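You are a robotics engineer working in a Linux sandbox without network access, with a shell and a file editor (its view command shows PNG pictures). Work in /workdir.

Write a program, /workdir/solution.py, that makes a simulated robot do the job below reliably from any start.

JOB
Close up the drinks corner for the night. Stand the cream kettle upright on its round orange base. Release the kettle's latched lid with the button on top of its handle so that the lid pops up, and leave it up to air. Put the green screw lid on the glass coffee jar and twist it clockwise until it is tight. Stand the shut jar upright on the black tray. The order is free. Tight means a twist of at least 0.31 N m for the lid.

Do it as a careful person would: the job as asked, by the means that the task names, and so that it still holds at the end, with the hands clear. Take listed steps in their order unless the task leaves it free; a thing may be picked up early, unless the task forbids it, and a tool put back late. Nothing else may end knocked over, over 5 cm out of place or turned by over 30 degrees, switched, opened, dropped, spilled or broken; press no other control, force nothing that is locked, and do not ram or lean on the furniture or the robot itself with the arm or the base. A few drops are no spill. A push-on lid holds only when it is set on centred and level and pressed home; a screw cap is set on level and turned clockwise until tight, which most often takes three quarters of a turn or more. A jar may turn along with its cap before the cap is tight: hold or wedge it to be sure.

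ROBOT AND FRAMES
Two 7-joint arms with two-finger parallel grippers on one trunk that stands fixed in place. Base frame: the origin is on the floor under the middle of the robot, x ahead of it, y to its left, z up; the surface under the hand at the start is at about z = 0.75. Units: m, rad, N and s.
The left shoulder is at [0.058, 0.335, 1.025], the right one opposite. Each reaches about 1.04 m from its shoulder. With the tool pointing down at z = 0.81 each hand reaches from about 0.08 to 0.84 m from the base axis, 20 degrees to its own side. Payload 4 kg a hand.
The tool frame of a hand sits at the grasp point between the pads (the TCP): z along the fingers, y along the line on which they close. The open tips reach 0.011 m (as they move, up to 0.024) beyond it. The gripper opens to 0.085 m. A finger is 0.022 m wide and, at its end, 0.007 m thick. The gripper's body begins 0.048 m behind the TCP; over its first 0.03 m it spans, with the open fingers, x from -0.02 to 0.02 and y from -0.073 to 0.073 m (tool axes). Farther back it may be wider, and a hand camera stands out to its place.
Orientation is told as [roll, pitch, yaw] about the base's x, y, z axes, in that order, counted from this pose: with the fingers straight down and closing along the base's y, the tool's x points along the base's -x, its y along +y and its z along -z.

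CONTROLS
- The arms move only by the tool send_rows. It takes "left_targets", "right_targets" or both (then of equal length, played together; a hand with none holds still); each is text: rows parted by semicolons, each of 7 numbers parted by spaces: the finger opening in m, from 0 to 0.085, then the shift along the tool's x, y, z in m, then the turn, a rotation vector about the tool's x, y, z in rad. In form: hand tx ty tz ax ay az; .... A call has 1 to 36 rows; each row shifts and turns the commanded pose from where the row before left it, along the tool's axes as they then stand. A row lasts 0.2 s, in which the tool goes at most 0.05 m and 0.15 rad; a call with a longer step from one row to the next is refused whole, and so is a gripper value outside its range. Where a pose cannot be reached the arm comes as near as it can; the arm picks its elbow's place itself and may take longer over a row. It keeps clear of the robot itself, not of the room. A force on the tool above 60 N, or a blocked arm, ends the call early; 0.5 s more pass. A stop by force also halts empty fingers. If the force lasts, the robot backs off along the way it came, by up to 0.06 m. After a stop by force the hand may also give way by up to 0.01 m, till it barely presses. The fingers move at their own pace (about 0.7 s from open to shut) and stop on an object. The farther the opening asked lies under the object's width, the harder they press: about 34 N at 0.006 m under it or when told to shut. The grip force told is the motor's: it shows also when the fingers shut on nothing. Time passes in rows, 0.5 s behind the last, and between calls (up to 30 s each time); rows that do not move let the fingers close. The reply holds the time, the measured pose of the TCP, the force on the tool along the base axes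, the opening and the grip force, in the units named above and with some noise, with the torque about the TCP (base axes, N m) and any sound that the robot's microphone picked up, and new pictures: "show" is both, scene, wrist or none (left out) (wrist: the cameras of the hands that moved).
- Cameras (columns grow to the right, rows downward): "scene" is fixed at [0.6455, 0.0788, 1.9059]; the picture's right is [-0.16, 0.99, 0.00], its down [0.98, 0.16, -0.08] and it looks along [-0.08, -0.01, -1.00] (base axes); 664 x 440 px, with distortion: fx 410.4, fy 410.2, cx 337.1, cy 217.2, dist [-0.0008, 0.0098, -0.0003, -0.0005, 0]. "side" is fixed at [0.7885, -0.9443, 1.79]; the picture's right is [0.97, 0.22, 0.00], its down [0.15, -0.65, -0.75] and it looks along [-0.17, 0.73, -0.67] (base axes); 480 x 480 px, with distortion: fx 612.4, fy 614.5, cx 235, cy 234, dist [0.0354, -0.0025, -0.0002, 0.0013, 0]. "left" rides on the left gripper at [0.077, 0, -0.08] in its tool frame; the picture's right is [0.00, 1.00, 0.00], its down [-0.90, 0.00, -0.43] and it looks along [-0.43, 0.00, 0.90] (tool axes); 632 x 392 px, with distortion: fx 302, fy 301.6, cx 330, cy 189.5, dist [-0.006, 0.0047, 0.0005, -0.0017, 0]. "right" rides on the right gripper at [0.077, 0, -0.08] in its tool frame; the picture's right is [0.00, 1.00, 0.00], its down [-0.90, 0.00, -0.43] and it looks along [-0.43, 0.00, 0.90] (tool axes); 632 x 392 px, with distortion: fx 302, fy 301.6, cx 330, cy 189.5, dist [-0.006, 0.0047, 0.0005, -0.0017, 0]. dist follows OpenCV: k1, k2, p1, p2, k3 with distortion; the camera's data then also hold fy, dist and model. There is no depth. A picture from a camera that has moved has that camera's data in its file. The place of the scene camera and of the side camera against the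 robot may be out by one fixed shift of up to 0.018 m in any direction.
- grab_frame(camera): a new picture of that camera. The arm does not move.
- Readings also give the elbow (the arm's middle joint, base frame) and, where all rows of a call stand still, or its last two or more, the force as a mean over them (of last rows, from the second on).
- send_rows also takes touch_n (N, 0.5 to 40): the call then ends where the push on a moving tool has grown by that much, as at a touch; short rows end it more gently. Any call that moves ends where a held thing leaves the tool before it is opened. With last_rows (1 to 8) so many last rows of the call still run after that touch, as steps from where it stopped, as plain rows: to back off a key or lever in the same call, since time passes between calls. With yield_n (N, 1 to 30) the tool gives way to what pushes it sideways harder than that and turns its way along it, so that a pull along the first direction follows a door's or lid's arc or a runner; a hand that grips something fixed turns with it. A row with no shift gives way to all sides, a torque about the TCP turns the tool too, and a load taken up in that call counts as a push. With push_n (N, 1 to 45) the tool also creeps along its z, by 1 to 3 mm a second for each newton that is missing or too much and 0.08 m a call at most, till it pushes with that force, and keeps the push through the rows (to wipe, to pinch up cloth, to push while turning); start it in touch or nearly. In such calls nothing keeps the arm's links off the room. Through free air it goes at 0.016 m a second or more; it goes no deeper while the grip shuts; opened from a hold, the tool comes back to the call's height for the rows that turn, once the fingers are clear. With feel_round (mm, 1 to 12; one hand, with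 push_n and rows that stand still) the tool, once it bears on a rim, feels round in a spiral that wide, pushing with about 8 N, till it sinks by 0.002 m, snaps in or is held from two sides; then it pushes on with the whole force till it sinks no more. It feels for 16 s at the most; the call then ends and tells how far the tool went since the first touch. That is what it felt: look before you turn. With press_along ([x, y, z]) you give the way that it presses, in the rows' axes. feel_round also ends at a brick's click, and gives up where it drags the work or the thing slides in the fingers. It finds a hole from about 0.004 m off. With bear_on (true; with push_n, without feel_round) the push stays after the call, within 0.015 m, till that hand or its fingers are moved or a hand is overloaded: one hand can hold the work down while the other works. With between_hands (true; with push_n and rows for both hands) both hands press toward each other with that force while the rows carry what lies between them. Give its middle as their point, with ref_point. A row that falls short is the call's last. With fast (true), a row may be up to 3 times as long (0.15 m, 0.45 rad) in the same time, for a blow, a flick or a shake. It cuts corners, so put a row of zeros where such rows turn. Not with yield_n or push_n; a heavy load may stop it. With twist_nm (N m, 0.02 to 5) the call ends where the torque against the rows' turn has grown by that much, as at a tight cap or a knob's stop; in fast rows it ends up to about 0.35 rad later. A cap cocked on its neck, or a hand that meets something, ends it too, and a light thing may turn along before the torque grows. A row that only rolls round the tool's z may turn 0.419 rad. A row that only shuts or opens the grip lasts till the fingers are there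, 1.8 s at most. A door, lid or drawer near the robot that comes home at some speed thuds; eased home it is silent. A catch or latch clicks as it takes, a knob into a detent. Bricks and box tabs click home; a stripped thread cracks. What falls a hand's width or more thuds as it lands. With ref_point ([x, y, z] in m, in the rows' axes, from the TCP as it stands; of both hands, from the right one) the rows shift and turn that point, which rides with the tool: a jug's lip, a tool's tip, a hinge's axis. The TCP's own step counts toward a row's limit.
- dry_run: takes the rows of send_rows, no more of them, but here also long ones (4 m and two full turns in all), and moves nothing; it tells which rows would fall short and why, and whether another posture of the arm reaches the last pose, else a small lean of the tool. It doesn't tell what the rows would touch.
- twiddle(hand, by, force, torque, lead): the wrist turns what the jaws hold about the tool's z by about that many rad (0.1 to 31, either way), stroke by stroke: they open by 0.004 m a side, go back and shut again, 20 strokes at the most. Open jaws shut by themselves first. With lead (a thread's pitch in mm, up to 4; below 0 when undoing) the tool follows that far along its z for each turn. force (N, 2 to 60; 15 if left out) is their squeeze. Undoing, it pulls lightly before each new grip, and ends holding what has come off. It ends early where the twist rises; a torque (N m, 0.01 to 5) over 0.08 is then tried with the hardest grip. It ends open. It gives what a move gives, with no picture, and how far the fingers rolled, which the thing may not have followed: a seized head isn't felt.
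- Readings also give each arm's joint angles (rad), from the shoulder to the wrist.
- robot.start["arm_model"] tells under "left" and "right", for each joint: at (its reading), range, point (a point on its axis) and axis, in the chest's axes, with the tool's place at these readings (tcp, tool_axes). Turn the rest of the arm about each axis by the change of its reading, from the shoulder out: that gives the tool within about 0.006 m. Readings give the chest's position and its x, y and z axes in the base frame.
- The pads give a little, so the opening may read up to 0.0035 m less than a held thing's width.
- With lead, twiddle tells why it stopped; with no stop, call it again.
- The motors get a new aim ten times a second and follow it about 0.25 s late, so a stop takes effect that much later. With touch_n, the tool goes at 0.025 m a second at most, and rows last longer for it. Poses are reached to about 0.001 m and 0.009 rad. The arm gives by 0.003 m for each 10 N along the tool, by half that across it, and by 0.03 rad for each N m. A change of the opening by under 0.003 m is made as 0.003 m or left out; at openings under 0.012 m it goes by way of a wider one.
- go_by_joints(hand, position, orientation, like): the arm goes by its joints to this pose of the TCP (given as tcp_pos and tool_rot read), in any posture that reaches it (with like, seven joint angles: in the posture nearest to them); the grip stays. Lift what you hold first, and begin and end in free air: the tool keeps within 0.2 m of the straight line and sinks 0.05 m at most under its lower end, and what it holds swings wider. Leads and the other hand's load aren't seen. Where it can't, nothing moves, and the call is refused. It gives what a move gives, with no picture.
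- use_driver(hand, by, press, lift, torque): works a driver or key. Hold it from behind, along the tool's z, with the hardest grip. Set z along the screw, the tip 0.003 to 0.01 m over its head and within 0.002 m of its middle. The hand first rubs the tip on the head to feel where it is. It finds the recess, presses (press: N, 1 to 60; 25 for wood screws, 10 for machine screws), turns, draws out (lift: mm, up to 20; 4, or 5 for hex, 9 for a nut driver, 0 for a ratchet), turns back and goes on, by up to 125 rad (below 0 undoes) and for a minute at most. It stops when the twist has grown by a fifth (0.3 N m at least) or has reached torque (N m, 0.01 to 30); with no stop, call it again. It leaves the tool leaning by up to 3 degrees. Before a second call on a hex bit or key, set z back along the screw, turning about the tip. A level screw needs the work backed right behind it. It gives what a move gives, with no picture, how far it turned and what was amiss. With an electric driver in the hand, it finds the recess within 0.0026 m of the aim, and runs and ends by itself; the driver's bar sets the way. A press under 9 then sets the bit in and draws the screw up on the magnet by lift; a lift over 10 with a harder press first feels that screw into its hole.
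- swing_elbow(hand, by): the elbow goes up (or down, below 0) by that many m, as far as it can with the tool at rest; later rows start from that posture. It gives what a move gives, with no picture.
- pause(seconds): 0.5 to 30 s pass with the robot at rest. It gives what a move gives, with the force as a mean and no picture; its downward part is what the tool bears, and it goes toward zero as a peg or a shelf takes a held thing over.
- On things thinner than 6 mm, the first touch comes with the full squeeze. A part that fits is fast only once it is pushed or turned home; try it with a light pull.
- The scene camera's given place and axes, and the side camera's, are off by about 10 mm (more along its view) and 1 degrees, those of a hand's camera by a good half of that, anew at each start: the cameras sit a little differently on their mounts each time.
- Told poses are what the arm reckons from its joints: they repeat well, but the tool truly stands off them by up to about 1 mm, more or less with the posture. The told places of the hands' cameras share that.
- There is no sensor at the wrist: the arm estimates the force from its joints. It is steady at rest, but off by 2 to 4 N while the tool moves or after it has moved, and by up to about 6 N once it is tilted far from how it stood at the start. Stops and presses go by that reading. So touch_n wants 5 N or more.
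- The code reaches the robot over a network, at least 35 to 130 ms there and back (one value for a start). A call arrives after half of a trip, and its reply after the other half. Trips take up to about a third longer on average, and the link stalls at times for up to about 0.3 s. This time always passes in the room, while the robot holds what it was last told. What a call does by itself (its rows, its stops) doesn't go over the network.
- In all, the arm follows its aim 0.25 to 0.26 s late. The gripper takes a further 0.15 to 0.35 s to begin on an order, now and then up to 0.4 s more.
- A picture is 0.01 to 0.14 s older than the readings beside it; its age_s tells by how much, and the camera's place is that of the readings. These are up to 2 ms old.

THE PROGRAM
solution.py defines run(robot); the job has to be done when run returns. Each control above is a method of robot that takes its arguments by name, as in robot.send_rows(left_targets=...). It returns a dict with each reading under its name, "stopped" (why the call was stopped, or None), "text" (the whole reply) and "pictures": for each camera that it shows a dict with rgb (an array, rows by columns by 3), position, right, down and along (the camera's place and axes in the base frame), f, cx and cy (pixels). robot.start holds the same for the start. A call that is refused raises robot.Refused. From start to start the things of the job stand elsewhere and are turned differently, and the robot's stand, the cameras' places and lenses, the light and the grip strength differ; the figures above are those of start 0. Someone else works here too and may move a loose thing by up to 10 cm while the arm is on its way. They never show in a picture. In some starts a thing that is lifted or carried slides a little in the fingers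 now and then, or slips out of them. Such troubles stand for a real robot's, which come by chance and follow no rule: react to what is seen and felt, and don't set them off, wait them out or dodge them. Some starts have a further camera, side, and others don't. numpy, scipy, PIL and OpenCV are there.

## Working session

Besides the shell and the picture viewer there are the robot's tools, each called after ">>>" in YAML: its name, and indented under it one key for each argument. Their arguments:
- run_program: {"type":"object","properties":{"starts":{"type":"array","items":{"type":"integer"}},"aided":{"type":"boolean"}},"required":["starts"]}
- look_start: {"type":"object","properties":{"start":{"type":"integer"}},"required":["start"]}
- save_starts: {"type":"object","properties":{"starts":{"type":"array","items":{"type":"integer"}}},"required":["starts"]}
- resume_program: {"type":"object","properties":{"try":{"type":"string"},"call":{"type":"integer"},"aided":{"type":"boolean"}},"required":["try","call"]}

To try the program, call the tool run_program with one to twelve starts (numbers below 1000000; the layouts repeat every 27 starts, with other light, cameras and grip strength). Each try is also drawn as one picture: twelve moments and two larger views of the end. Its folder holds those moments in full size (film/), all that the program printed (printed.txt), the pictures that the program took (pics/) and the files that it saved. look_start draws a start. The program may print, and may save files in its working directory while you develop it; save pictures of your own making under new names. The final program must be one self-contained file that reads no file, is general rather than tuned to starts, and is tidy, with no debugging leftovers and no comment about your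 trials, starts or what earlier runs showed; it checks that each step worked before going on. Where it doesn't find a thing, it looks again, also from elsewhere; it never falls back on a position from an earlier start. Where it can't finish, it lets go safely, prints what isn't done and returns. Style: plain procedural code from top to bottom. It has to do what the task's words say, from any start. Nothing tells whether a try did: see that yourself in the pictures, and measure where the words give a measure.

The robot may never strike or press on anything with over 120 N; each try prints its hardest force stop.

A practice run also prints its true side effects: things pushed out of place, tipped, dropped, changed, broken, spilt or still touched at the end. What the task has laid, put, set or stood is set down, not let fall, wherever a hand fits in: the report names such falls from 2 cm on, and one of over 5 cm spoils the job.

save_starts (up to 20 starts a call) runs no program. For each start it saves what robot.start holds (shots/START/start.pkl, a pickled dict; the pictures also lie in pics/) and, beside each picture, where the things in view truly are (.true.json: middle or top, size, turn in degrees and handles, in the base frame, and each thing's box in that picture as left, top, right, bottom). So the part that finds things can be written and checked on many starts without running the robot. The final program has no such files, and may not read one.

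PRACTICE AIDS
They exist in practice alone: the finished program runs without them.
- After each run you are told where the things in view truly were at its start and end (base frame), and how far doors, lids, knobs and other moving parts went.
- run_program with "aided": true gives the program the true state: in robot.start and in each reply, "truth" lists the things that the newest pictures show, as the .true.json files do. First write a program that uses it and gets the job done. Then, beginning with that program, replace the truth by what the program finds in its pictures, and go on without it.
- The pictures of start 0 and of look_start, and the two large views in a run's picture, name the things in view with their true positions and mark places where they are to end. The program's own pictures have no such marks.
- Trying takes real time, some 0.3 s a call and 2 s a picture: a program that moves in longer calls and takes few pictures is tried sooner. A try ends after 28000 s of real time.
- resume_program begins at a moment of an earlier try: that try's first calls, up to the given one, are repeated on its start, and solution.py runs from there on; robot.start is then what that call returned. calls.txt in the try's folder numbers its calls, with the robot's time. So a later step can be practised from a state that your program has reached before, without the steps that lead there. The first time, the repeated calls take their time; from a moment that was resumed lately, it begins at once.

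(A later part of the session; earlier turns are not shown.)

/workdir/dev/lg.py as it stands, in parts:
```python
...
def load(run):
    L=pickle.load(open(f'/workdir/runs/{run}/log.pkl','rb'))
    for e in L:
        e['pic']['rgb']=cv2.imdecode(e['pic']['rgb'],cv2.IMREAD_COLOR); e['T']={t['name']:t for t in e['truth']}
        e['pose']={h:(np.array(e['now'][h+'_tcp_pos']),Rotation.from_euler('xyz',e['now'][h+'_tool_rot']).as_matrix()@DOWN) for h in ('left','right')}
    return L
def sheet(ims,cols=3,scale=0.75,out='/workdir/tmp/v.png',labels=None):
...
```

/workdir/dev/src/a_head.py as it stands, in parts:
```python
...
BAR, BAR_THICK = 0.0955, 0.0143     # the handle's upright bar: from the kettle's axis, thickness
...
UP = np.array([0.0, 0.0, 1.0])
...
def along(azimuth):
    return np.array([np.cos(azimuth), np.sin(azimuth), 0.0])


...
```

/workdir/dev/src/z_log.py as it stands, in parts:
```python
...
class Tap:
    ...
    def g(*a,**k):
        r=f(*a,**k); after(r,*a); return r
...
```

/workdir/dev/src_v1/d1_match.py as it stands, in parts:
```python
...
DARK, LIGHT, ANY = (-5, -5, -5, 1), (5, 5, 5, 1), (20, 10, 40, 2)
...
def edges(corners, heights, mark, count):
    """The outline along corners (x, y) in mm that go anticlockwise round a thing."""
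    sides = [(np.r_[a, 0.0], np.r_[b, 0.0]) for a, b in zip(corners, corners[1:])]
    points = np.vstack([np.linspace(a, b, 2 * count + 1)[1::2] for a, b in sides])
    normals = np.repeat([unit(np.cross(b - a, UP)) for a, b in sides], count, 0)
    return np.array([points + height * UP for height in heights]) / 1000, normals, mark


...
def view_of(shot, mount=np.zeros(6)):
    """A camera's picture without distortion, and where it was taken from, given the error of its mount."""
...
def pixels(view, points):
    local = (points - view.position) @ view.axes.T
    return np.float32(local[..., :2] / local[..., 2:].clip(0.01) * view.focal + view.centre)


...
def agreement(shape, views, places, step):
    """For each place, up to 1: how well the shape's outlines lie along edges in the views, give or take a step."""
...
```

>>> run_program:
  starts: [129,126,61,28]
  aided: true

```text
start 129: the program ran to its end; ended at 974 s after 692 calls; force stops 0; side effects: none; picture: runs/030_start129/film.png
truly, at the start (base frame, m): electric kettle middle [0.661, 0.173, 0.824], turned 67.0 degrees; kettle base top [0.912, 0.455, 0.766], turned -90.0 degrees; kettle lid middle [0.655, 0.158, 0.896], turned to 0.0 degrees (shut 0.0, open 80.0); coffee jar middle [0.361, 0.202, 0.804], turned 127.0 degrees; tea tray top [0.432, -0.257, 0.755], turned 102.0 degrees; desk light switch rocker middle [0.18, 0.534, 1.143], turned to 7.0 degrees (shut -7.0, open 7.0); kettle lid button middle [0.683, 0.225, 0.898], slid to -0.0 (shut 0.0, open 0.003); lid middle [0.47, 0.25, 0.763], turned -90.0 degrees; mobile phone middle [0.663, 0.379, 0.755], turned -84.0 degrees
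truly, at the end (base frame, m): electric kettle middle [0.895, 0.466, 0.84], turned 150.0 degrees; kettle base top [0.908, 0.455, 0.766], turned -90.0 degrees; kettle lid middle [0.867, 0.482, 0.973], turned to 80.0 degrees (shut 0.0, open 80.0); coffee jar middle [0.433, -0.258, 0.809], turned 126.0 degrees; tea tray top [0.432, -0.257, 0.755], turned 102.0 degrees; lid middle [0.433, -0.258, 0.853], turned 87.0 degrees; teaspoon middle [0.632, -0.628, 0.757], turned -2.0 degrees; tea bag middle [0.597, -0.71, 0.76]; bamboo dish middle [0.66, -0.708, 0.757], turned -89.0 degrees; cleaning cloth middle [0.745, -0.461, 0.755], its own corners [[0.597, -0.412, 0.751], [0.733, -0.595, 0.751], [0.876, -0.52, 0.754], [0.744, -0.342, 0.773]], 66% lying open; leather tray middle [0.432, -0.257, 0.761], turned 102.0 degrees
truly, parts that move: kettle lid turns from 0 (shut) to 80 (open) degrees: 0 at the start, 0 to 80 on the way, 80 at the end; desk light switch rocker turns from -7 (shut) to 7 (open) degrees: 7 at the start, 7 to 7 on the way, 7 at the end; kettle lid button slides from 0 (shut) to 3 (open) mm: -0 at the start, -0 to 0.5 on the way, -0 at the end; kettle switch turns from 0 (shut) to 14 (open) degrees: -0 at the start, -0 to -0 on the way, 0 at the end; earbud case lid turns from 0 (shut) to 100 (open) degrees: -0 at the start, -0 to -0 on the way, -0 at the end; top desk drawer slides from 0 (shut) to 360 (open) mm: 0 at the start, 0 to 0 on the way, 0 at the end; middle desk drawer slides from 0 (shut) to 360 (open) mm: 0 at the start, 0 to 0 on the way, 0 at the end
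,-10] low32 w32.4 K w32.4 tilt-0.6 off [26,2,-10] low32 w32.4 K w32.4 tilt-0.6 off [20,8,-11] low32 w32.4 K w32.4 tilt-0.6 off [14,7,-10] low33 w32.4 K w32.4 tilt-0.6 off [8,4,-10] low33 w32.4 K w32.4 tilt-0.6 off [5,0,-10] low33 w32.4 K w32.4 tilt-0.6 off [6,-8,-10] low36 w32.4 Setback: the kettle did not sink onto its base.
  at t429 pic62 ['kettle_to_base', 'seat_kettle'] None
retrace low9 w32.1 K w33.3 tilt-0.7 off [16,1,-11] low26 w33.3 K w33.3 tilt-0.7 off [12,-4,-10] low32 w33.3 K w33.3 tilt-0.7 off [18,-4,-10] low27 w33.3 K w33.3 tilt-0.7 off [20,1,-11] low26 w32.7 K w32.7 tilt-0.7 off [19,5,-11] low33 w32.7 K w32.7 tilt-0.7 off [13,6,-11] low35 w32.7 K w33.3 tilt-0.4 off [9,4,-12] low36 w33.3 K w32.7 tilt-0.4 off [11,-8,-12] low35 w32.7 K w32.7 tilt-0.4 off [18,-8,-12] low33 w32.7 K w32.7 tilt-0.4 off [23,-6,-12] low33 w32.7 K w32.7 tilt-0.4 off [26,0,-11] low35 w32.7 K w32.7 tilt-0.9 off [25,7,-12] low36 w32.7 K w32.7 tilt-0.8 off [20,10,-11] low37 w32.7 K w32.7 tilt-0.8 off [15,10,-12] low37 w32.7 K w32.7 tilt-1.4 off [7,9,-11] low39 w32.7 K w32.7 tilt-0.9 off [5,3,-12] low36 w32.7 K w32.7 tilt-0.4 off [6,-4,-12] low35 w32.7 Setback: the kettle did not sink onto its base.
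  at t610 pic83 ['kettle_to_base', 'seat_kettle'] None
retrace low15 w32.4 Setback: the left hand met something on its way.
  at t689 pic87 ['kettle_to_base', 'take_kettle', 'reach'] stopped in row 3 (left hand): the held thing left the tool; the commanded pose is now the measured one
retrace low12 w40.5 K w32.4 tilt-1.2 off [17,7,-12] low34 w32.4 K w32.1 tilt-0.7 off [14,3,-13] low29 w32.1 K w32.1 tilt-0.7 off [20,1,-12] low29 w32.1 K w32.1 tilt-0.7 off [24,4,-12] low34 w32.1 K w34.8 tilt-2.5 off [18,10,-12] low34 w34.8 K w34.5 tilt-2.2 off [11,12,-11] low36 w32.7 K w32.7 tilt-1.1 off [8,7,-12] low36 w32.4 K w32.4 tilt-0.3 off [10,-4,-12] low35 w32.4 K w32.7 tilt-0.3 off [17,-5,-12] low32 w32.4 K w32.7 tilt-0.3 off [23,-2,-12] low32 w32.4 K w32.4 tilt-0.8 off [26,2,-12] low35 w32.4 K w32.4 tilt-0.7 off [24,7,-12] low36 w32.4 K w32.4 tilt-0.7 off [19,11,-12] low36 w32.4 K w32.4 tilt-1.2 off [12,11,-12] low39 w32.1 K w32.1 tilt-1.3 off [6,10,-12] low39 w32.1 K w32.1 tilt-1.3 off [3,5,-12] low39 w32.1 K w32.1 tilt-0.8 off [4,-1,-12] low36 w32.1 Setback: the kettle did not sink onto its base.
  at t825 pic108 ['kettle_to_base', 'seat_kettle'] None
retrace MOVED kettle [16,-5] 1 t871 K w33.3 tilt-0.5 off [17,-2,-7] low21 w33.3 The kettle stands on its base.
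The kettle's lid is up.

start 126: the program ran to its end; ended at 953 s after 660 calls; force stops 0; side effects: none; picture: runs/030_start126/film.png
truly, at the start (base frame, m): electric kettle middle [0.66, 0.182, 0.824], turned -162.0 degrees; kettle base top [0.912, 0.405, 0.766], turned -90.0 degrees; kettle lid middle [0.676, 0.187, 0.896], turned to 0.0 degrees (shut 0.0, open 80.0); coffee jar middle [0.379, 0.244, 0.804], turned -172.0 degrees; tea tray top [0.426, -0.125, 0.755], turned -174.0 degrees; desk light switch rocker middle [0.18, 0.485, 1.143], turned to 7.0 degrees (shut -7.0, open 7.0); leather tray middle [0.426, -0.125, 0.761], turned -174.0 degrees; kettle lid button middle [0.607, 0.165, 0.898], slid to -0.0 (shut 0.0, open 0.003); lid middle [0.47, 0.2, 0.763], turned -90.0 degrees; kettle switch middle [0.601, 0.163, 0.765], turned to -0.0 degrees (shut 0.0, open 14.0)
truly, at the end (base frame, m): electric kettle middle [0.917, 0.387, 0.84], turned -86.0 degrees; kettle base top [0.913, 0.404, 0.766], turned -89.0 degrees; kettle lid middle [0.919, 0.355, 0.973], turned to 80.0 degrees (shut 0.0, open 80.0); coffee jar middle [0.425, -0.126, 0.809], turned -136.0 degrees; tea tray top [0.426, -0.125, 0.755], turned -174.0 degrees; teaspoon middle [0.632, -0.678, 0.757], turned -2.0 degrees; cleaning cloth middle [0.745, -0.511, 0.755], its own corners [[0.597, -0.462, 0.751], [0.733, -0.645, 0.751], [0.876, -0.57, 0.754], [0.744, -0.392, 0.773]], 66% lying open; tea bag middle [0.597, -0.76, 0.76]; tea bag middle [0.66, -0.758, 0.76]; bamboo dish middle [0.66, -0.758, 0.757], turned -89.0 degrees; mobile phone middle [0.663, 0.329, 0.755], turned -84.0 degrees; lid middle [0.425, -0.126, 0.853], turned 154.0 degrees
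truly, parts that move: kettle lid turns from 0 (shut) to 80 (open) degrees: 0 at the start, 0 to 80 on the way, 80 at the end; desk light switch rocker turns from -7 (shut) to 7 (open) degrees: 7 at the start, 7 to 7 on the way, 7 at the end; kettle lid button slides from 0 (shut) to 3 (open) mm: -0 at the start, -0 to 0.5 on the way, -0 at the end; kettle switch turns from 0 (shut) to 14 (open) degrees: -0 at the start, -0 to -0 on the way, 0 at the end; earbud case lid turns from 0 (shut) to 100 (open) degrees: -0 at the start, -0 to -0 on the way, -0 at the end
32.5 K w32.5 tilt-0.8 off [22,-4,-10] low31 w32.5 K w32.5 tilt-0.8 off [20,2,-10] low24 w32.5 K w32.5 tilt-0.8 off [10,8,-10] low32 w32.5 K w32.5 tilt-0.8 off [6,3,-10] low32 w32.5 K w32.5 tilt-1.3 off [4,-4,-10] low36 w32.5 K w32.5 tilt-1.3 off [7,-10,-10] low36 w32.5 K w32.5 tilt-1.3 off [13,-13,-10] low35 w32.5 K w32.5 tilt-0.8 off [20,-12,-10] low32 w32.5 K w32.5 tilt-0.8 off [25,-8,-10] low32 w32.5 K w32.5 tilt-0.8 off [27,-2,-11] low32 w32.5 K w32.5 tilt-1.3 off [24,6,-10] low31 w32.5 K w32.5 tilt-0.8 off [17,8,-10] low31 w32.5 Setback: the kettle did not sink onto its base.
  at t441 pic64 ['kettle_to_base', 'seat_kettle'] None
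retrace low9 w32.5 K w34.8 tilt-0.8 off [17,-3,-8] low23 w34.8 K w34.8 tilt-0.8 off [15,3,-8] low23 w34.8 K w34.8 tilt-0.8 off [11,-1,-7] low30 w34.8 K w34.8 tilt-0.8 off [13,-7,-8] low31 w34.8 K w34.8 tilt-0.8 off [19,-9,-8] low31 w34.8 K w34.8 tilt-0.8 off [22,-5,-9] low31 w34.8 K w34.8 tilt-1.0 off [21,-1,-9] low26 w34.8 K w34.8 tilt-1.0 off [11,5,-9] low32 w34.8 K w34.8 tilt-1.0 off [6,-1,-9] low33 w34.8 K w34.8 tilt-1.0 off [6,-6,-9] low37 w34.8 K w34.8 tilt-0.9 off [8,-11,-10] low37 w34.8 K w34.8 tilt-0.9 off [15,-14,-10] low37 w34.8 K w34.8 tilt-0.9 off [21,-14,-10] low37 w34.8 K w34.8 tilt-1.0 off [25,-11,-9] low36 w34.8 K w34.8 tilt-1.0 off [26,-4,-9] low33 w34.8 K w34.8 tilt-0.9 off [23,4,-9] low32 w34.8 K w34.8 tilt-1.0 off [18,6,-10] low28 w34.8 Setback: the kettle did not sink onto its base.
  at t625 pic85 ['kettle_to_base', 'seat_kettle'] None
retrace low16 w35.2 K w35.5 tilt-0.4 off [16,-6,-8] low32 w35.5 K w35.5 tilt-0.4 off [15,1,-8] low24 w35.5 K w35.5 tilt-0.4 off [11,-3,-8] low32 w35.5 K w35.5 tilt-0.4 off [13,-9,-8] low32 w35.5 K w35.5 tilt-0.3 off [17,-11,-8] low32 w35.5 K w35.5 tilt-0.3 off [22,-6,-8] low32 w35.5 K w35.5 tilt-0.3 off [20,-1,-8] low24 w35.2 K w35.2 tilt-0.3 off [10,6,-8] low31 w35.2 K w35.2 tilt-0.3 off [6,0,-8] low32 w35.2 K w35.2 tilt-0.3 off [7,-6,-8] low33 w35.2 K w35.2 tilt-0.9 off [9,-11,-8] low36 w35.2 K w35.2 tilt-0.3 off [17,-15,-8] low36 w35.2 K w35.2 tilt-0.9 off [22,-14,-8] low35 w35.2 K w35.2 tilt-0.9 off [29,-8,-8] low35 w35.2 K w35.2 tilt-0.3 off [29,-2,-9] low29 w34.4 K w34.4 tilt-0.9 off [25,4,-8] low29 w34.0 K w34.0 tilt-0.3 off [20,6,-9] low24 w34.0 Setback: the kettle did not sink onto its base.
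  at t809 pic106 ['kettle_to_base', 'seat_kettle'] None
retrace low16 w34.0 K w32.9 tilt-0.5 off [16,4,-7] low21 w32.9 The kettle stands on its base.
The kettle's lid is up.

start 61: the program ran to its end; ended at 873 s after 673 calls; force stops 0; side effects: none; picture: runs/030_start61/film.png
truly, at the start (base frame, m): electric kettle middle [0.632, 0.165, 0.824], turned 173.0 degrees; kettle base top [0.862, 0.405, 0.766], turned -90.0 degrees; kettle lid middle [0.648, 0.163, 0.896], turned to 0.0 degrees (shut 0.0, open 80.0); coffee jar middle [0.341, 0.309, 0.804], turned -46.0 degrees; tea tray top [0.343, -0.15, 0.755], turned -89.0 degrees; kettle lid button middle [0.576, 0.172, 0.898], slid to -0.0 (shut 0.0, open 0.003); leather tray middle [0.343, -0.15, 0.761], turned -89.0 degrees; desk light switch rocker middle [0.13, 0.484, 1.143], turned to 7.0 degrees (shut -7.0, open 7.0); lid middle [0.42, 0.2, 0.763], turned -90.0 degrees; mobile phone middle [0.613, 0.329, 0.755], turned -84.0 degrees; kettle switch middle [0.57, 0.173, 0.765], turned to -0.0 degrees (shut 0.0, open 14.0); earbud case lid middle [0.732, 0.396, 0.77], turned to -0.0 degrees (shut 0.0, open 100.0); earbud case middle [0.732, 0.396, 0.757], turned -66.0 degrees
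truly, at the end (base frame, m): electric kettle middle [0.841, 0.414, 0.84], turned 155.0 degrees; kettle base top [0.854, 0.406, 0.766], turned -91.0 degrees; kettle lid middle [0.811, 0.428, 0.973], turned to 80.0 degrees (shut 0.0, open 80.0); coffee jar middle [0.336, -0.15, 0.809], turned 7.0 degrees; tea tray top [0.343, -0.15, 0.755], turned -89.0 degrees; teaspoon middle [0.582, -0.678, 0.757], turned -2.0 degrees; cleaning cloth middle [0.695, -0.511, 0.755], its own corners [[0.547, -0.462, 0.751], [0.683, -0.645, 0.751], [0.826, -0.57, 0.754], [0.694, -0.392, 0.773]], 66% lying open; tea bag middle [0.547, -0.76, 0.76]; tea bag middle [0.61, -0.758, 0.76]; bamboo dish middle [0.61, -0.758, 0.757], turned -89.0 degrees; kettle lid button middle [0.79, 0.437, 0.914], slid to -0.0 (shut 0.0, open 0.003); mobile phone middle [0.613, 0.329, 0.755], turned -84.0 degrees
truly, parts that move: kettle lid turns from 0 (shut) to 80 (open) degrees: 0 at the start, 0 to 80 on the way, 80 at the end; kettle lid button slides from 0 (shut) to 3 (open) mm: -0 at the start, -0 to 3 on the way, -0 at the end; desk light switch rocker turns from -7 (shut) to 7 (open) degrees: 7 at the start, 7 to 7 on the way, 7 at the end; kettle switch turns from 0 (shut) to 14 (open) degrees: -0 at the start, -0 to -0 on the way, 0 at the end; earbud case lid turns from 0 (shut) to 100 (open) degrees: -0 at the start, -0 to -0 on the way, -0 at the end
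18,6,-8] low30 w34.8 K w34.8 tilt-0.6 off [14,7,-8] low30 w34.8 K w34.8 tilt-0.6 off [9,4,-7] low31 w34.8 K w34.8 tilt-0.6 off [8,-7,-7] low30 w34.8 K w34.8 tilt-0.6 off [15,-8,-8] low30 w34.8 K w34.8 tilt-0.6 off [22,-6,-8] low29 w34.8 K w34.8 tilt-0.6 off [25,-1,-8] low29 w34.8 K w34.8 tilt-0.6 off [25,6,-8] low31 w34.8 K w34.8 tilt-0.6 off [20,12,-8] low30 w34.8 K w34.8 tilt-0.6 off [15,14,-8] low35 w34.8 K w34.8 tilt-0.6 off [7,12,-8] low35 w34.8 K w34.8 tilt-0.6 off [4,6,-7] low35 w34.8 K w34.8 tilt-0.6 off [5,0,-8] low32 w34.8 Setback: the kettle did not sink onto its base.
  at t436 pic63 ['kettle_to_base', 'seat_kettle'] None
retrace low9 w34.8 K w32.8 tilt-0.8 off [17,-1,-8] low23 w32.8 K w32.8 tilt-0.8 off [12,-5,-8] low32 w32.8 K w32.8 tilt-0.8 off [17,-6,-8] low30 w32.8 K w32.8 tilt-0.8 off [22,-3,-9] low22 w32.8 K w32.8 tilt-0.8 off [17,5,-8] low22 w32.8 K w32.8 tilt-0.8 off [11,4,-8] low31 w32.8 K w32.8 tilt-0.8 off [6,0,-9] low32 w32.8 K w32.8 tilt-0.8 off [6,-10,-8] low35 w32.8 K w32.8 tilt-0.8 off [13,-12,-8] low31 w32.8 K w32.8 tilt-0.8 off [19,-8,-8] low31 w32.8 K w32.8 tilt-0.8 off [23,-3,-9] low27 w32.8 K w32.8 tilt-0.8 off [21,4,-8] low29 w32.8 K w32.8 tilt-0.8 off [17,9,-8] low31 w32.8 K w32.8 tilt-0.8 off [10,11,-8] low35 w32.8 K w32.8 tilt-0.8 off [4,8,-8] low35 w32.8 K w32.8 tilt-0.8 off [1,3,-9] low35 w32.8 K w32.8 tilt-0.8 off [0,-3,-9] low35 w32.8 Setback: the kettle did not sink onto its base.
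  at t592 pic84 ['kettle_to_base', 'seat_kettle'] None
retrace low7 w32.8 K w34.4 tilt-1.0 off [15,1,-11] low29 w34.0 K w34.0 tilt-0.5 off [13,-3,-11] low32 w34.0 K w34.4 tilt-0.5 off [17,-4,-11] low29 w34.0 K w34.0 tilt-0.8 off [22,0,-11] low29 w34.0 K w33.6 tilt-0.7 off [19,3,-11] low29 w33.6 K w33.6 tilt-0.7 off [13,2,-11] low30 w33.6 K w33.6 tilt-0.8 off [10,-1,-11] low35 w33.6 K w33.6 tilt-0.8 off [10,-11,-12] low34 w33.6 K w33.6 tilt-0.2 off [16,-12,-12] low33 w33.6 K w33.6 tilt-0.8 off [22,-11,-12] low33 w33.6 K w33.6 tilt-0.8 off [26,-5,-11] low33 w33.6 K w33.6 tilt-0.8 off [26,2,-11] low35 w33.6 K w33.6 tilt-0.7 off [21,6,-12] low36 w33.6 K w33.6 tilt-0.7 off [15,8,-12] low37 w33.6 K w33.6 tilt-0.7 off [8,6,-12] low36 w33.6 K w33.6 tilt-0.7 off [5,0,-11] low36 w33.6 K w33.6 tilt-0.8 off [4,-6,-12] low36 w33.6 Setback: the kettle did not sink onto its base.
  at t741 pic105 ['kettle_to_base', 'seat_kettle'] None
retrace low15 w33.6 K w32.8 tilt-0.3 off [18,-4,-1] low15 w32.8 The kettle stands on its base.
The kettle's lid is up.

start 28: the program ran to its end; ended at 361 s after 204 calls; force stops 0; side effects: none; picture: runs/030_start28/film.png
truly, at the start (base frame, m): electric kettle middle [0.69, 0.123, 0.824], turned -90.0 degrees; kettle base top [0.887, 0.247, 0.766], turned -88.0 degrees; kettle lid middle [0.69, 0.14, 0.896], turned to 0.0 degrees (shut 0.0, open 80.0); coffee jar middle [0.415, 0.286, 0.804], turned -80.0 degrees; tea tray top [0.423, -0.069, 0.755], turned 63.0 degrees; desk light switch rocker middle [0.18, 0.485, 1.143], turned to 7.0 degrees (shut -7.0, open 7.0); leather tray middle [0.423, -0.069, 0.761], turned 63.0 degrees; kettle lid button middle [0.69, 0.067, 0.898], slid to -0.0 (shut 0.0, open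 0.003); lid middle [0.47, 0.2, 0.763], turned -90.0 degrees; kettle switch middle [0.69, 0.061, 0.765], turned to -0.0 degrees (shut 0.0, open 14.0)
truly, at the end (base frame, m): electric kettle middle [0.888, 0.229, 0.84], turned -95.0 degrees; kettle base top [0.887, 0.247, 0.766], turned -88.0 degrees; kettle lid middle [0.885, 0.197, 0.973], turned to 80.0 degrees (shut 0.0, open 80.0); coffee jar middle [0.425, -0.07, 0.809], turned -10.0 degrees; tea tray top [0.423, -0.069, 0.755], turned 63.0 degrees; teaspoon middle [0.632, -0.678, 0.757], turned -2.0 degrees; lid middle [0.425, -0.07, 0.854], turned -166.0 degrees; cleaning cloth middle [0.745, -0.511, 0.755], its own corners [[0.597, -0.462, 0.751], [0.733, -0.645, 0.751], [0.876, -0.57, 0.754], [0.744, -0.392, 0.773]], 66% lying open; kettle lid button middle [0.883, 0.174, 0.914], slid to -0.0 (shut 0.0, open 0.003); tea bag middle [0.597, -0.76, 0.76]; bamboo dish middle [0.66, -0.758, 0.757], turned -89.0 degrees; mobile phone middle [0.663, 0.329, 0.755], turned -84.0 degrees
truly, parts that move: kettle lid turns from 0 (shut) to 80 (open) degrees: 0 at the start, 0 to 80 on the way, 80 at the end; desk light switch rocker turns from -7 (shut) to 7 (open) degrees: 7 at the start, 7 to 7 on the way, 7 at the end; kettle lid button slides from 0 (shut) to 3 (open) mm: -0 at the start, -0 to 3 on the way, -0 at the end; kettle switch turns from 0 (shut) to 14 (open) degrees: -0 at the start, -0 to -0 on the way, 0 at the end; earbud case lid turns from 0 (shut) to 100 (open) degrees: -0 at the start, -0 to -0 on the way, -0 at the end; top desk drawer slides from 0 (shut) to 360 (open) mm: 0 at the start, 0 to 0 on the way, 0 at the end; middle desk drawer slides from 0 (shut) to 360 (open) mm: 0 at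 the start, 0 to 0 on the way, 0 at the end
sv6 cal7/0.6 turned264 F21/21 The lid is screwed on with 0.63 N m.
The jar stands on the tray.
K w36.5 tilt-0.6 off [16,2,-6] low21 w36.5 The kettle stands on its base.
The kettle's lid is up.
```

```bash
cd /workdir; cat > dev/kh.py <<'E'
import sys,pickle,os; sys.path.insert(0,'/workdir/dev')
from lg import *
src=''.join(open(f'/workdir/dev/src/{f}').read() for f in 'a_head.py b_arm.py c_move.py d1_match.py d2_look.py e_jar.py f_kettle.py'.split()); exec(src)
def data():
    if os.path.exists('/workdir/tmp/kh.pkl'): return pickle.load(open('/workdir/tmp/kh.pkl','rb'))
    D=[]
    for run,stride in (('026_start27',3),('026_start28',3),('026_start41',3),('026_start53',12),('029_start129',4),('030_start129',7),('030_start126',7),('030_start61',7),('030_start28',1)):
        L=load(run); es=[e for e in L if 'kettle lid button' in e['T'] and 'electric kettle' in e['T'] and 0.03<e['now']['left_grip_width']<0.0368 and e['now']['left_grasp_force']>2 and e['cam']=='left']
        for e in es[::stride]:
            T=e['T']; b=np.array(T['kettle lid button']['centre']); yaw=np.radians(T['electric kettle']['yaw'])
            p,R=e['pose']['left']; side=-np.sign(R[2,1]); hy=np.arctan2(R[1,2],R[0,2])-side*np.pi/2
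            D.append(dict(run=run,pic=e['pic'],mount=e['mount'],true=np.r_[b-0.0725*along(yaw)-0.148*UP,yaw],pose=(p,R),side=side,hy=hy,tilt=np.array(T['kettle lid button']['axis'])@along(yaw)))
    pickle.dump(D,open('/workdir/tmp/kh.pkl','wb')); return D
if __name__=='__main__':
    D=data(); print(len(D)); ims=[]
    for d in D[::len(D)//6][:6]:
        v=view_of(d['pic'],d['mount']); k=d['true']; s=d['side']
        im=np.uint8(255*(np.clip(np.exp(v.colours)-8,0,255)/255)**0.7); im=cv2.resize(im,None,fx=2,fy=2,interpolation=cv2.INTER_CUBIC)
        def line(a,b,c):
            P=np.array([k[:3]+(x*along(k[3])-s*y*along(k[3]+np.pi/2)+z*UP)/1000 for x,y,z in (a,b)]); q=np.int32(2*pixels(v,P)+0.5); cv2.line(im,tuple(q[0].tolist()),tuple(q[1].tolist()),c,1)
        line((66.5,6,150),(78.5,6,150),(255,0,0)); line((66.5,-6,150),(78.5,-6,150),(255,0,0)); line((78.5,-6,150),(78.5,6,150),(255,0,0)); line((66.5,6,150),(66.5,-6,150),(255,0,0))
        line((56,11,145),(85,11,145),(0,255,0)); line((56,11,131),(80,11,131),(0,0,255)); line((88.4,11,90),(88.4,11,120),(0,0,255))
        im=im[330:784,660:1264] if s<0 else im[330:784,56:660]
        ims.append(im)
    sheet(ims,3,0.75)
E
python dev/kh.py
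```

```text
52
```

View /workdir/tmp/v.png

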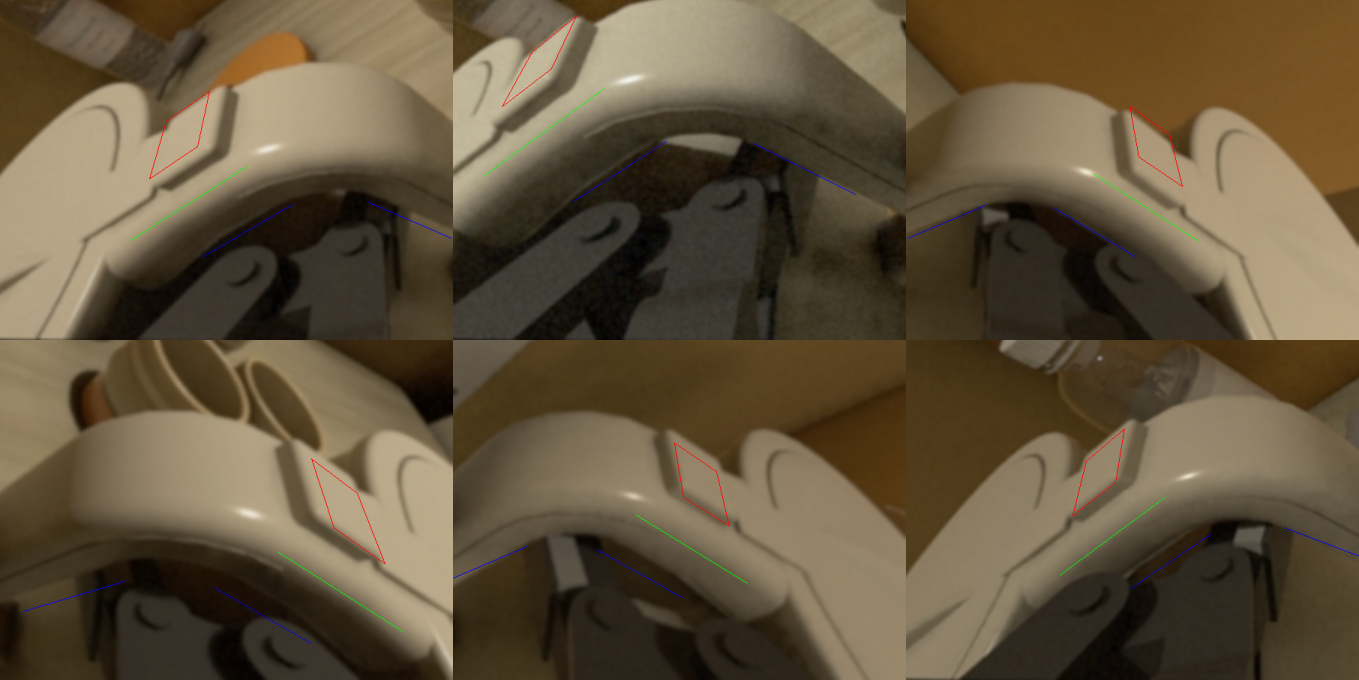

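```bash
cd /workdir; cat > dev/kh2.py <<'E'
exec(open('/workdir/dev/kh.py').read().split("if __name__")[0])
D=data()
for d in D: d['v']=view_of(d['pic'],d['mount'])
def shape(P):
    r0,r1,y,zt,zf,zl=P
    c=[(r0,-y),(r1,-y),(r1,y),(r0,y)]
    return [edges(c,[zt],LIGHT,8),edges(c,[zf],DARK,8)]+([edges([(62,-10),(80,-10)],[zl],LIGHT,8),edges([(80,10),(62,10)],[zl],LIGHT,8)] if zl else [])
def est(d,P,dr,dz):
    k=d['true']; g=np.stack(np.meshgrid(dr,dz),-1).reshape(-1,2)/1000
    pl=k+np.c_[g[:,:1]*along(k[3])+g[:,1:]*UP,np.zeros(len(g))]
    s=agreement(shape(P),[d['v']],pl,0.0005); i=s.argmax(); far=np.abs(g[:,1]-g[i,1])>0.003
    return s[i],g[i]*1000,s[far].max() if far.any() else 0
if __name__=='__main__':
  P=[66,82,7,151,147.5,0]; sm=np.arange(-2,2.1,0.5)
  f=lambda P: np.mean([est(d,P,sm,sm)[0] for d in D[::2]])
  best=f(P)
  for it in range(3):
    for i in range(5):
        for st in (1,-1,0.5,-0.5):
            while True:
                Q=list(P); Q[i]+=st
                if i==0 and Q[0]>68: break
                v=f(Q)
                if v>best+1e-4: P,best=Q,v
                else: break
  print(P,best)
  for zl in (0,130,131.5,133,134.5):
    P[5]=zl; R=[est(d,P,np.arange(-7,7.1,0.5),np.arange(-20,20.1,0.5)) for d in D]
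    s=np.array([r[0] for r in R]); g=np.array([r[1] for r in R]); f2=np.array([r[2] for r in R])
    print(zl,'score min %.2f mean %.2f'%(s.min(),s.mean()),'margin min %.2f mean %.2f'%((s-f2).min(),(s-f2).mean()),'dz',g[:,1].mean().round(1),g[:,1].std().round(1),np.abs(g[:,1]).max(),'dr',g[:,0].mean().round(1),g[:,0].std().round(1))
E
python dev/kh2.py
```

```text
[68, 80.0, 6.5, 149.5, 146.5, 0] 0.658001164053474
0 score min 0.59 mean 0.70 margin min 0.34 mean 0.48 dz -0.1 1.7 3.0 dr 0.5 2.3
130 score min 0.44 mean 0.55 margin min 0.17 mean 0.32 dz 0.0 1.6 3.0 dr 0.8 2.2
131.5 score min 0.48 mean 0.58 margin min 0.27 mean 0.36 dz 0.0 1.8 3.5 dr 0.7 2.6
133 score min 0.41 mean 0.60 margin min 0.17 mean 0.37 dz -0.0 1.6 3.0 dr 0.6 2.3
134.5 score min 0.49 mean 0.57 margin min 0.24 mean 0.36 dz -0.1 1.7 3.0 dr 0.4 2.3
```

```bash
cd /workdir; cat > dev/kh3.py <<'E'
exec(open('/workdir/dev/kh2.py').read().split("if __name__")[0].replace("exec(open('/workdir/dev/kh.py').read().split(\"",""),globals()) if False else None
exec(open('/workdir/dev/kh.py').read().split("if __name__")[0])
exec('\n'.join(open('/workdir/dev/kh2.py').read().split('\n')[1:]).split("if __name__")[0])
P=[68,80,6.5,149.5,146.5,0]
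from collections import defaultdict
o=defaultdict(list)
for d in D:
    # expected from the hand alone
    p,R=d['pose']; yaw=d['hy']; k=np.r_[p+0.006*R[:,2]-BAR*along(yaw)-0.087*UP,yaw]; true=d['true']
    e=dict(d); e['true']=k; s,g,_=est(e,P,np.arange(-8,8.1,0.5),np.arange(-25,8.1,0.5))
    o[d['run'],d['side']].append('%.1f(%.0f)'%(g[1]-1000*(true[2]-k[2]),1000*(true[2]-k[2])))
for k,v in o.items(): print(k,' '.join(v))
E
python dev/kh3.py
```

```text
('026_start27', np.float64(1.0)) 0.3(-1) 0.7(-1) -0.2(-0) 0.7(-1)
('026_start28', np.float64(1.0)) -2.5(-1) -2.0(-8) -1.6(-9) -2.0(-8)
('026_start41', np.float64(1.0)) 0.6(-1) 0.5(-1) 0.9(-1) 0.4(-1)
('026_start53', np.float64(-1.0)) -0.3(-0) -1.0(-7) -1.3(-7) -1.5(-7) -1.4(-7) 3.7(-14) 3.7(-14)
('029_start129', np.float64(-1.0)) 2.0(-0) 1.5(-1) 1.5(-1) 2.2(-1) 2.3(-1) 2.0(-3) 4.7(-3) 3.2(-12)
('030_start129', np.float64(-1.0)) 2.6(-9) 5.6(-14) 5.2(-13) 4.9(-14) -6.9(-16) -6.0(-17) -4.1(-17) -3.1(-17)
('030_start126', np.float64(1.0)) 4.3(-14) 3.8(-13) 3.6(-14) 2.9(-12) 4.7(-14) 3.9(-12) 3.5(-12) 4.0(-13)
('030_start61', np.float64(-1.0)) 0.3(-12) -0.0(-11) 0.1(-12) -1.4(-12) -1.8(-12) 4.5(-15) 5.8(-16) 5.4(-16)
('030_start28', np.float64(1.0)) -1.5(-10)
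```

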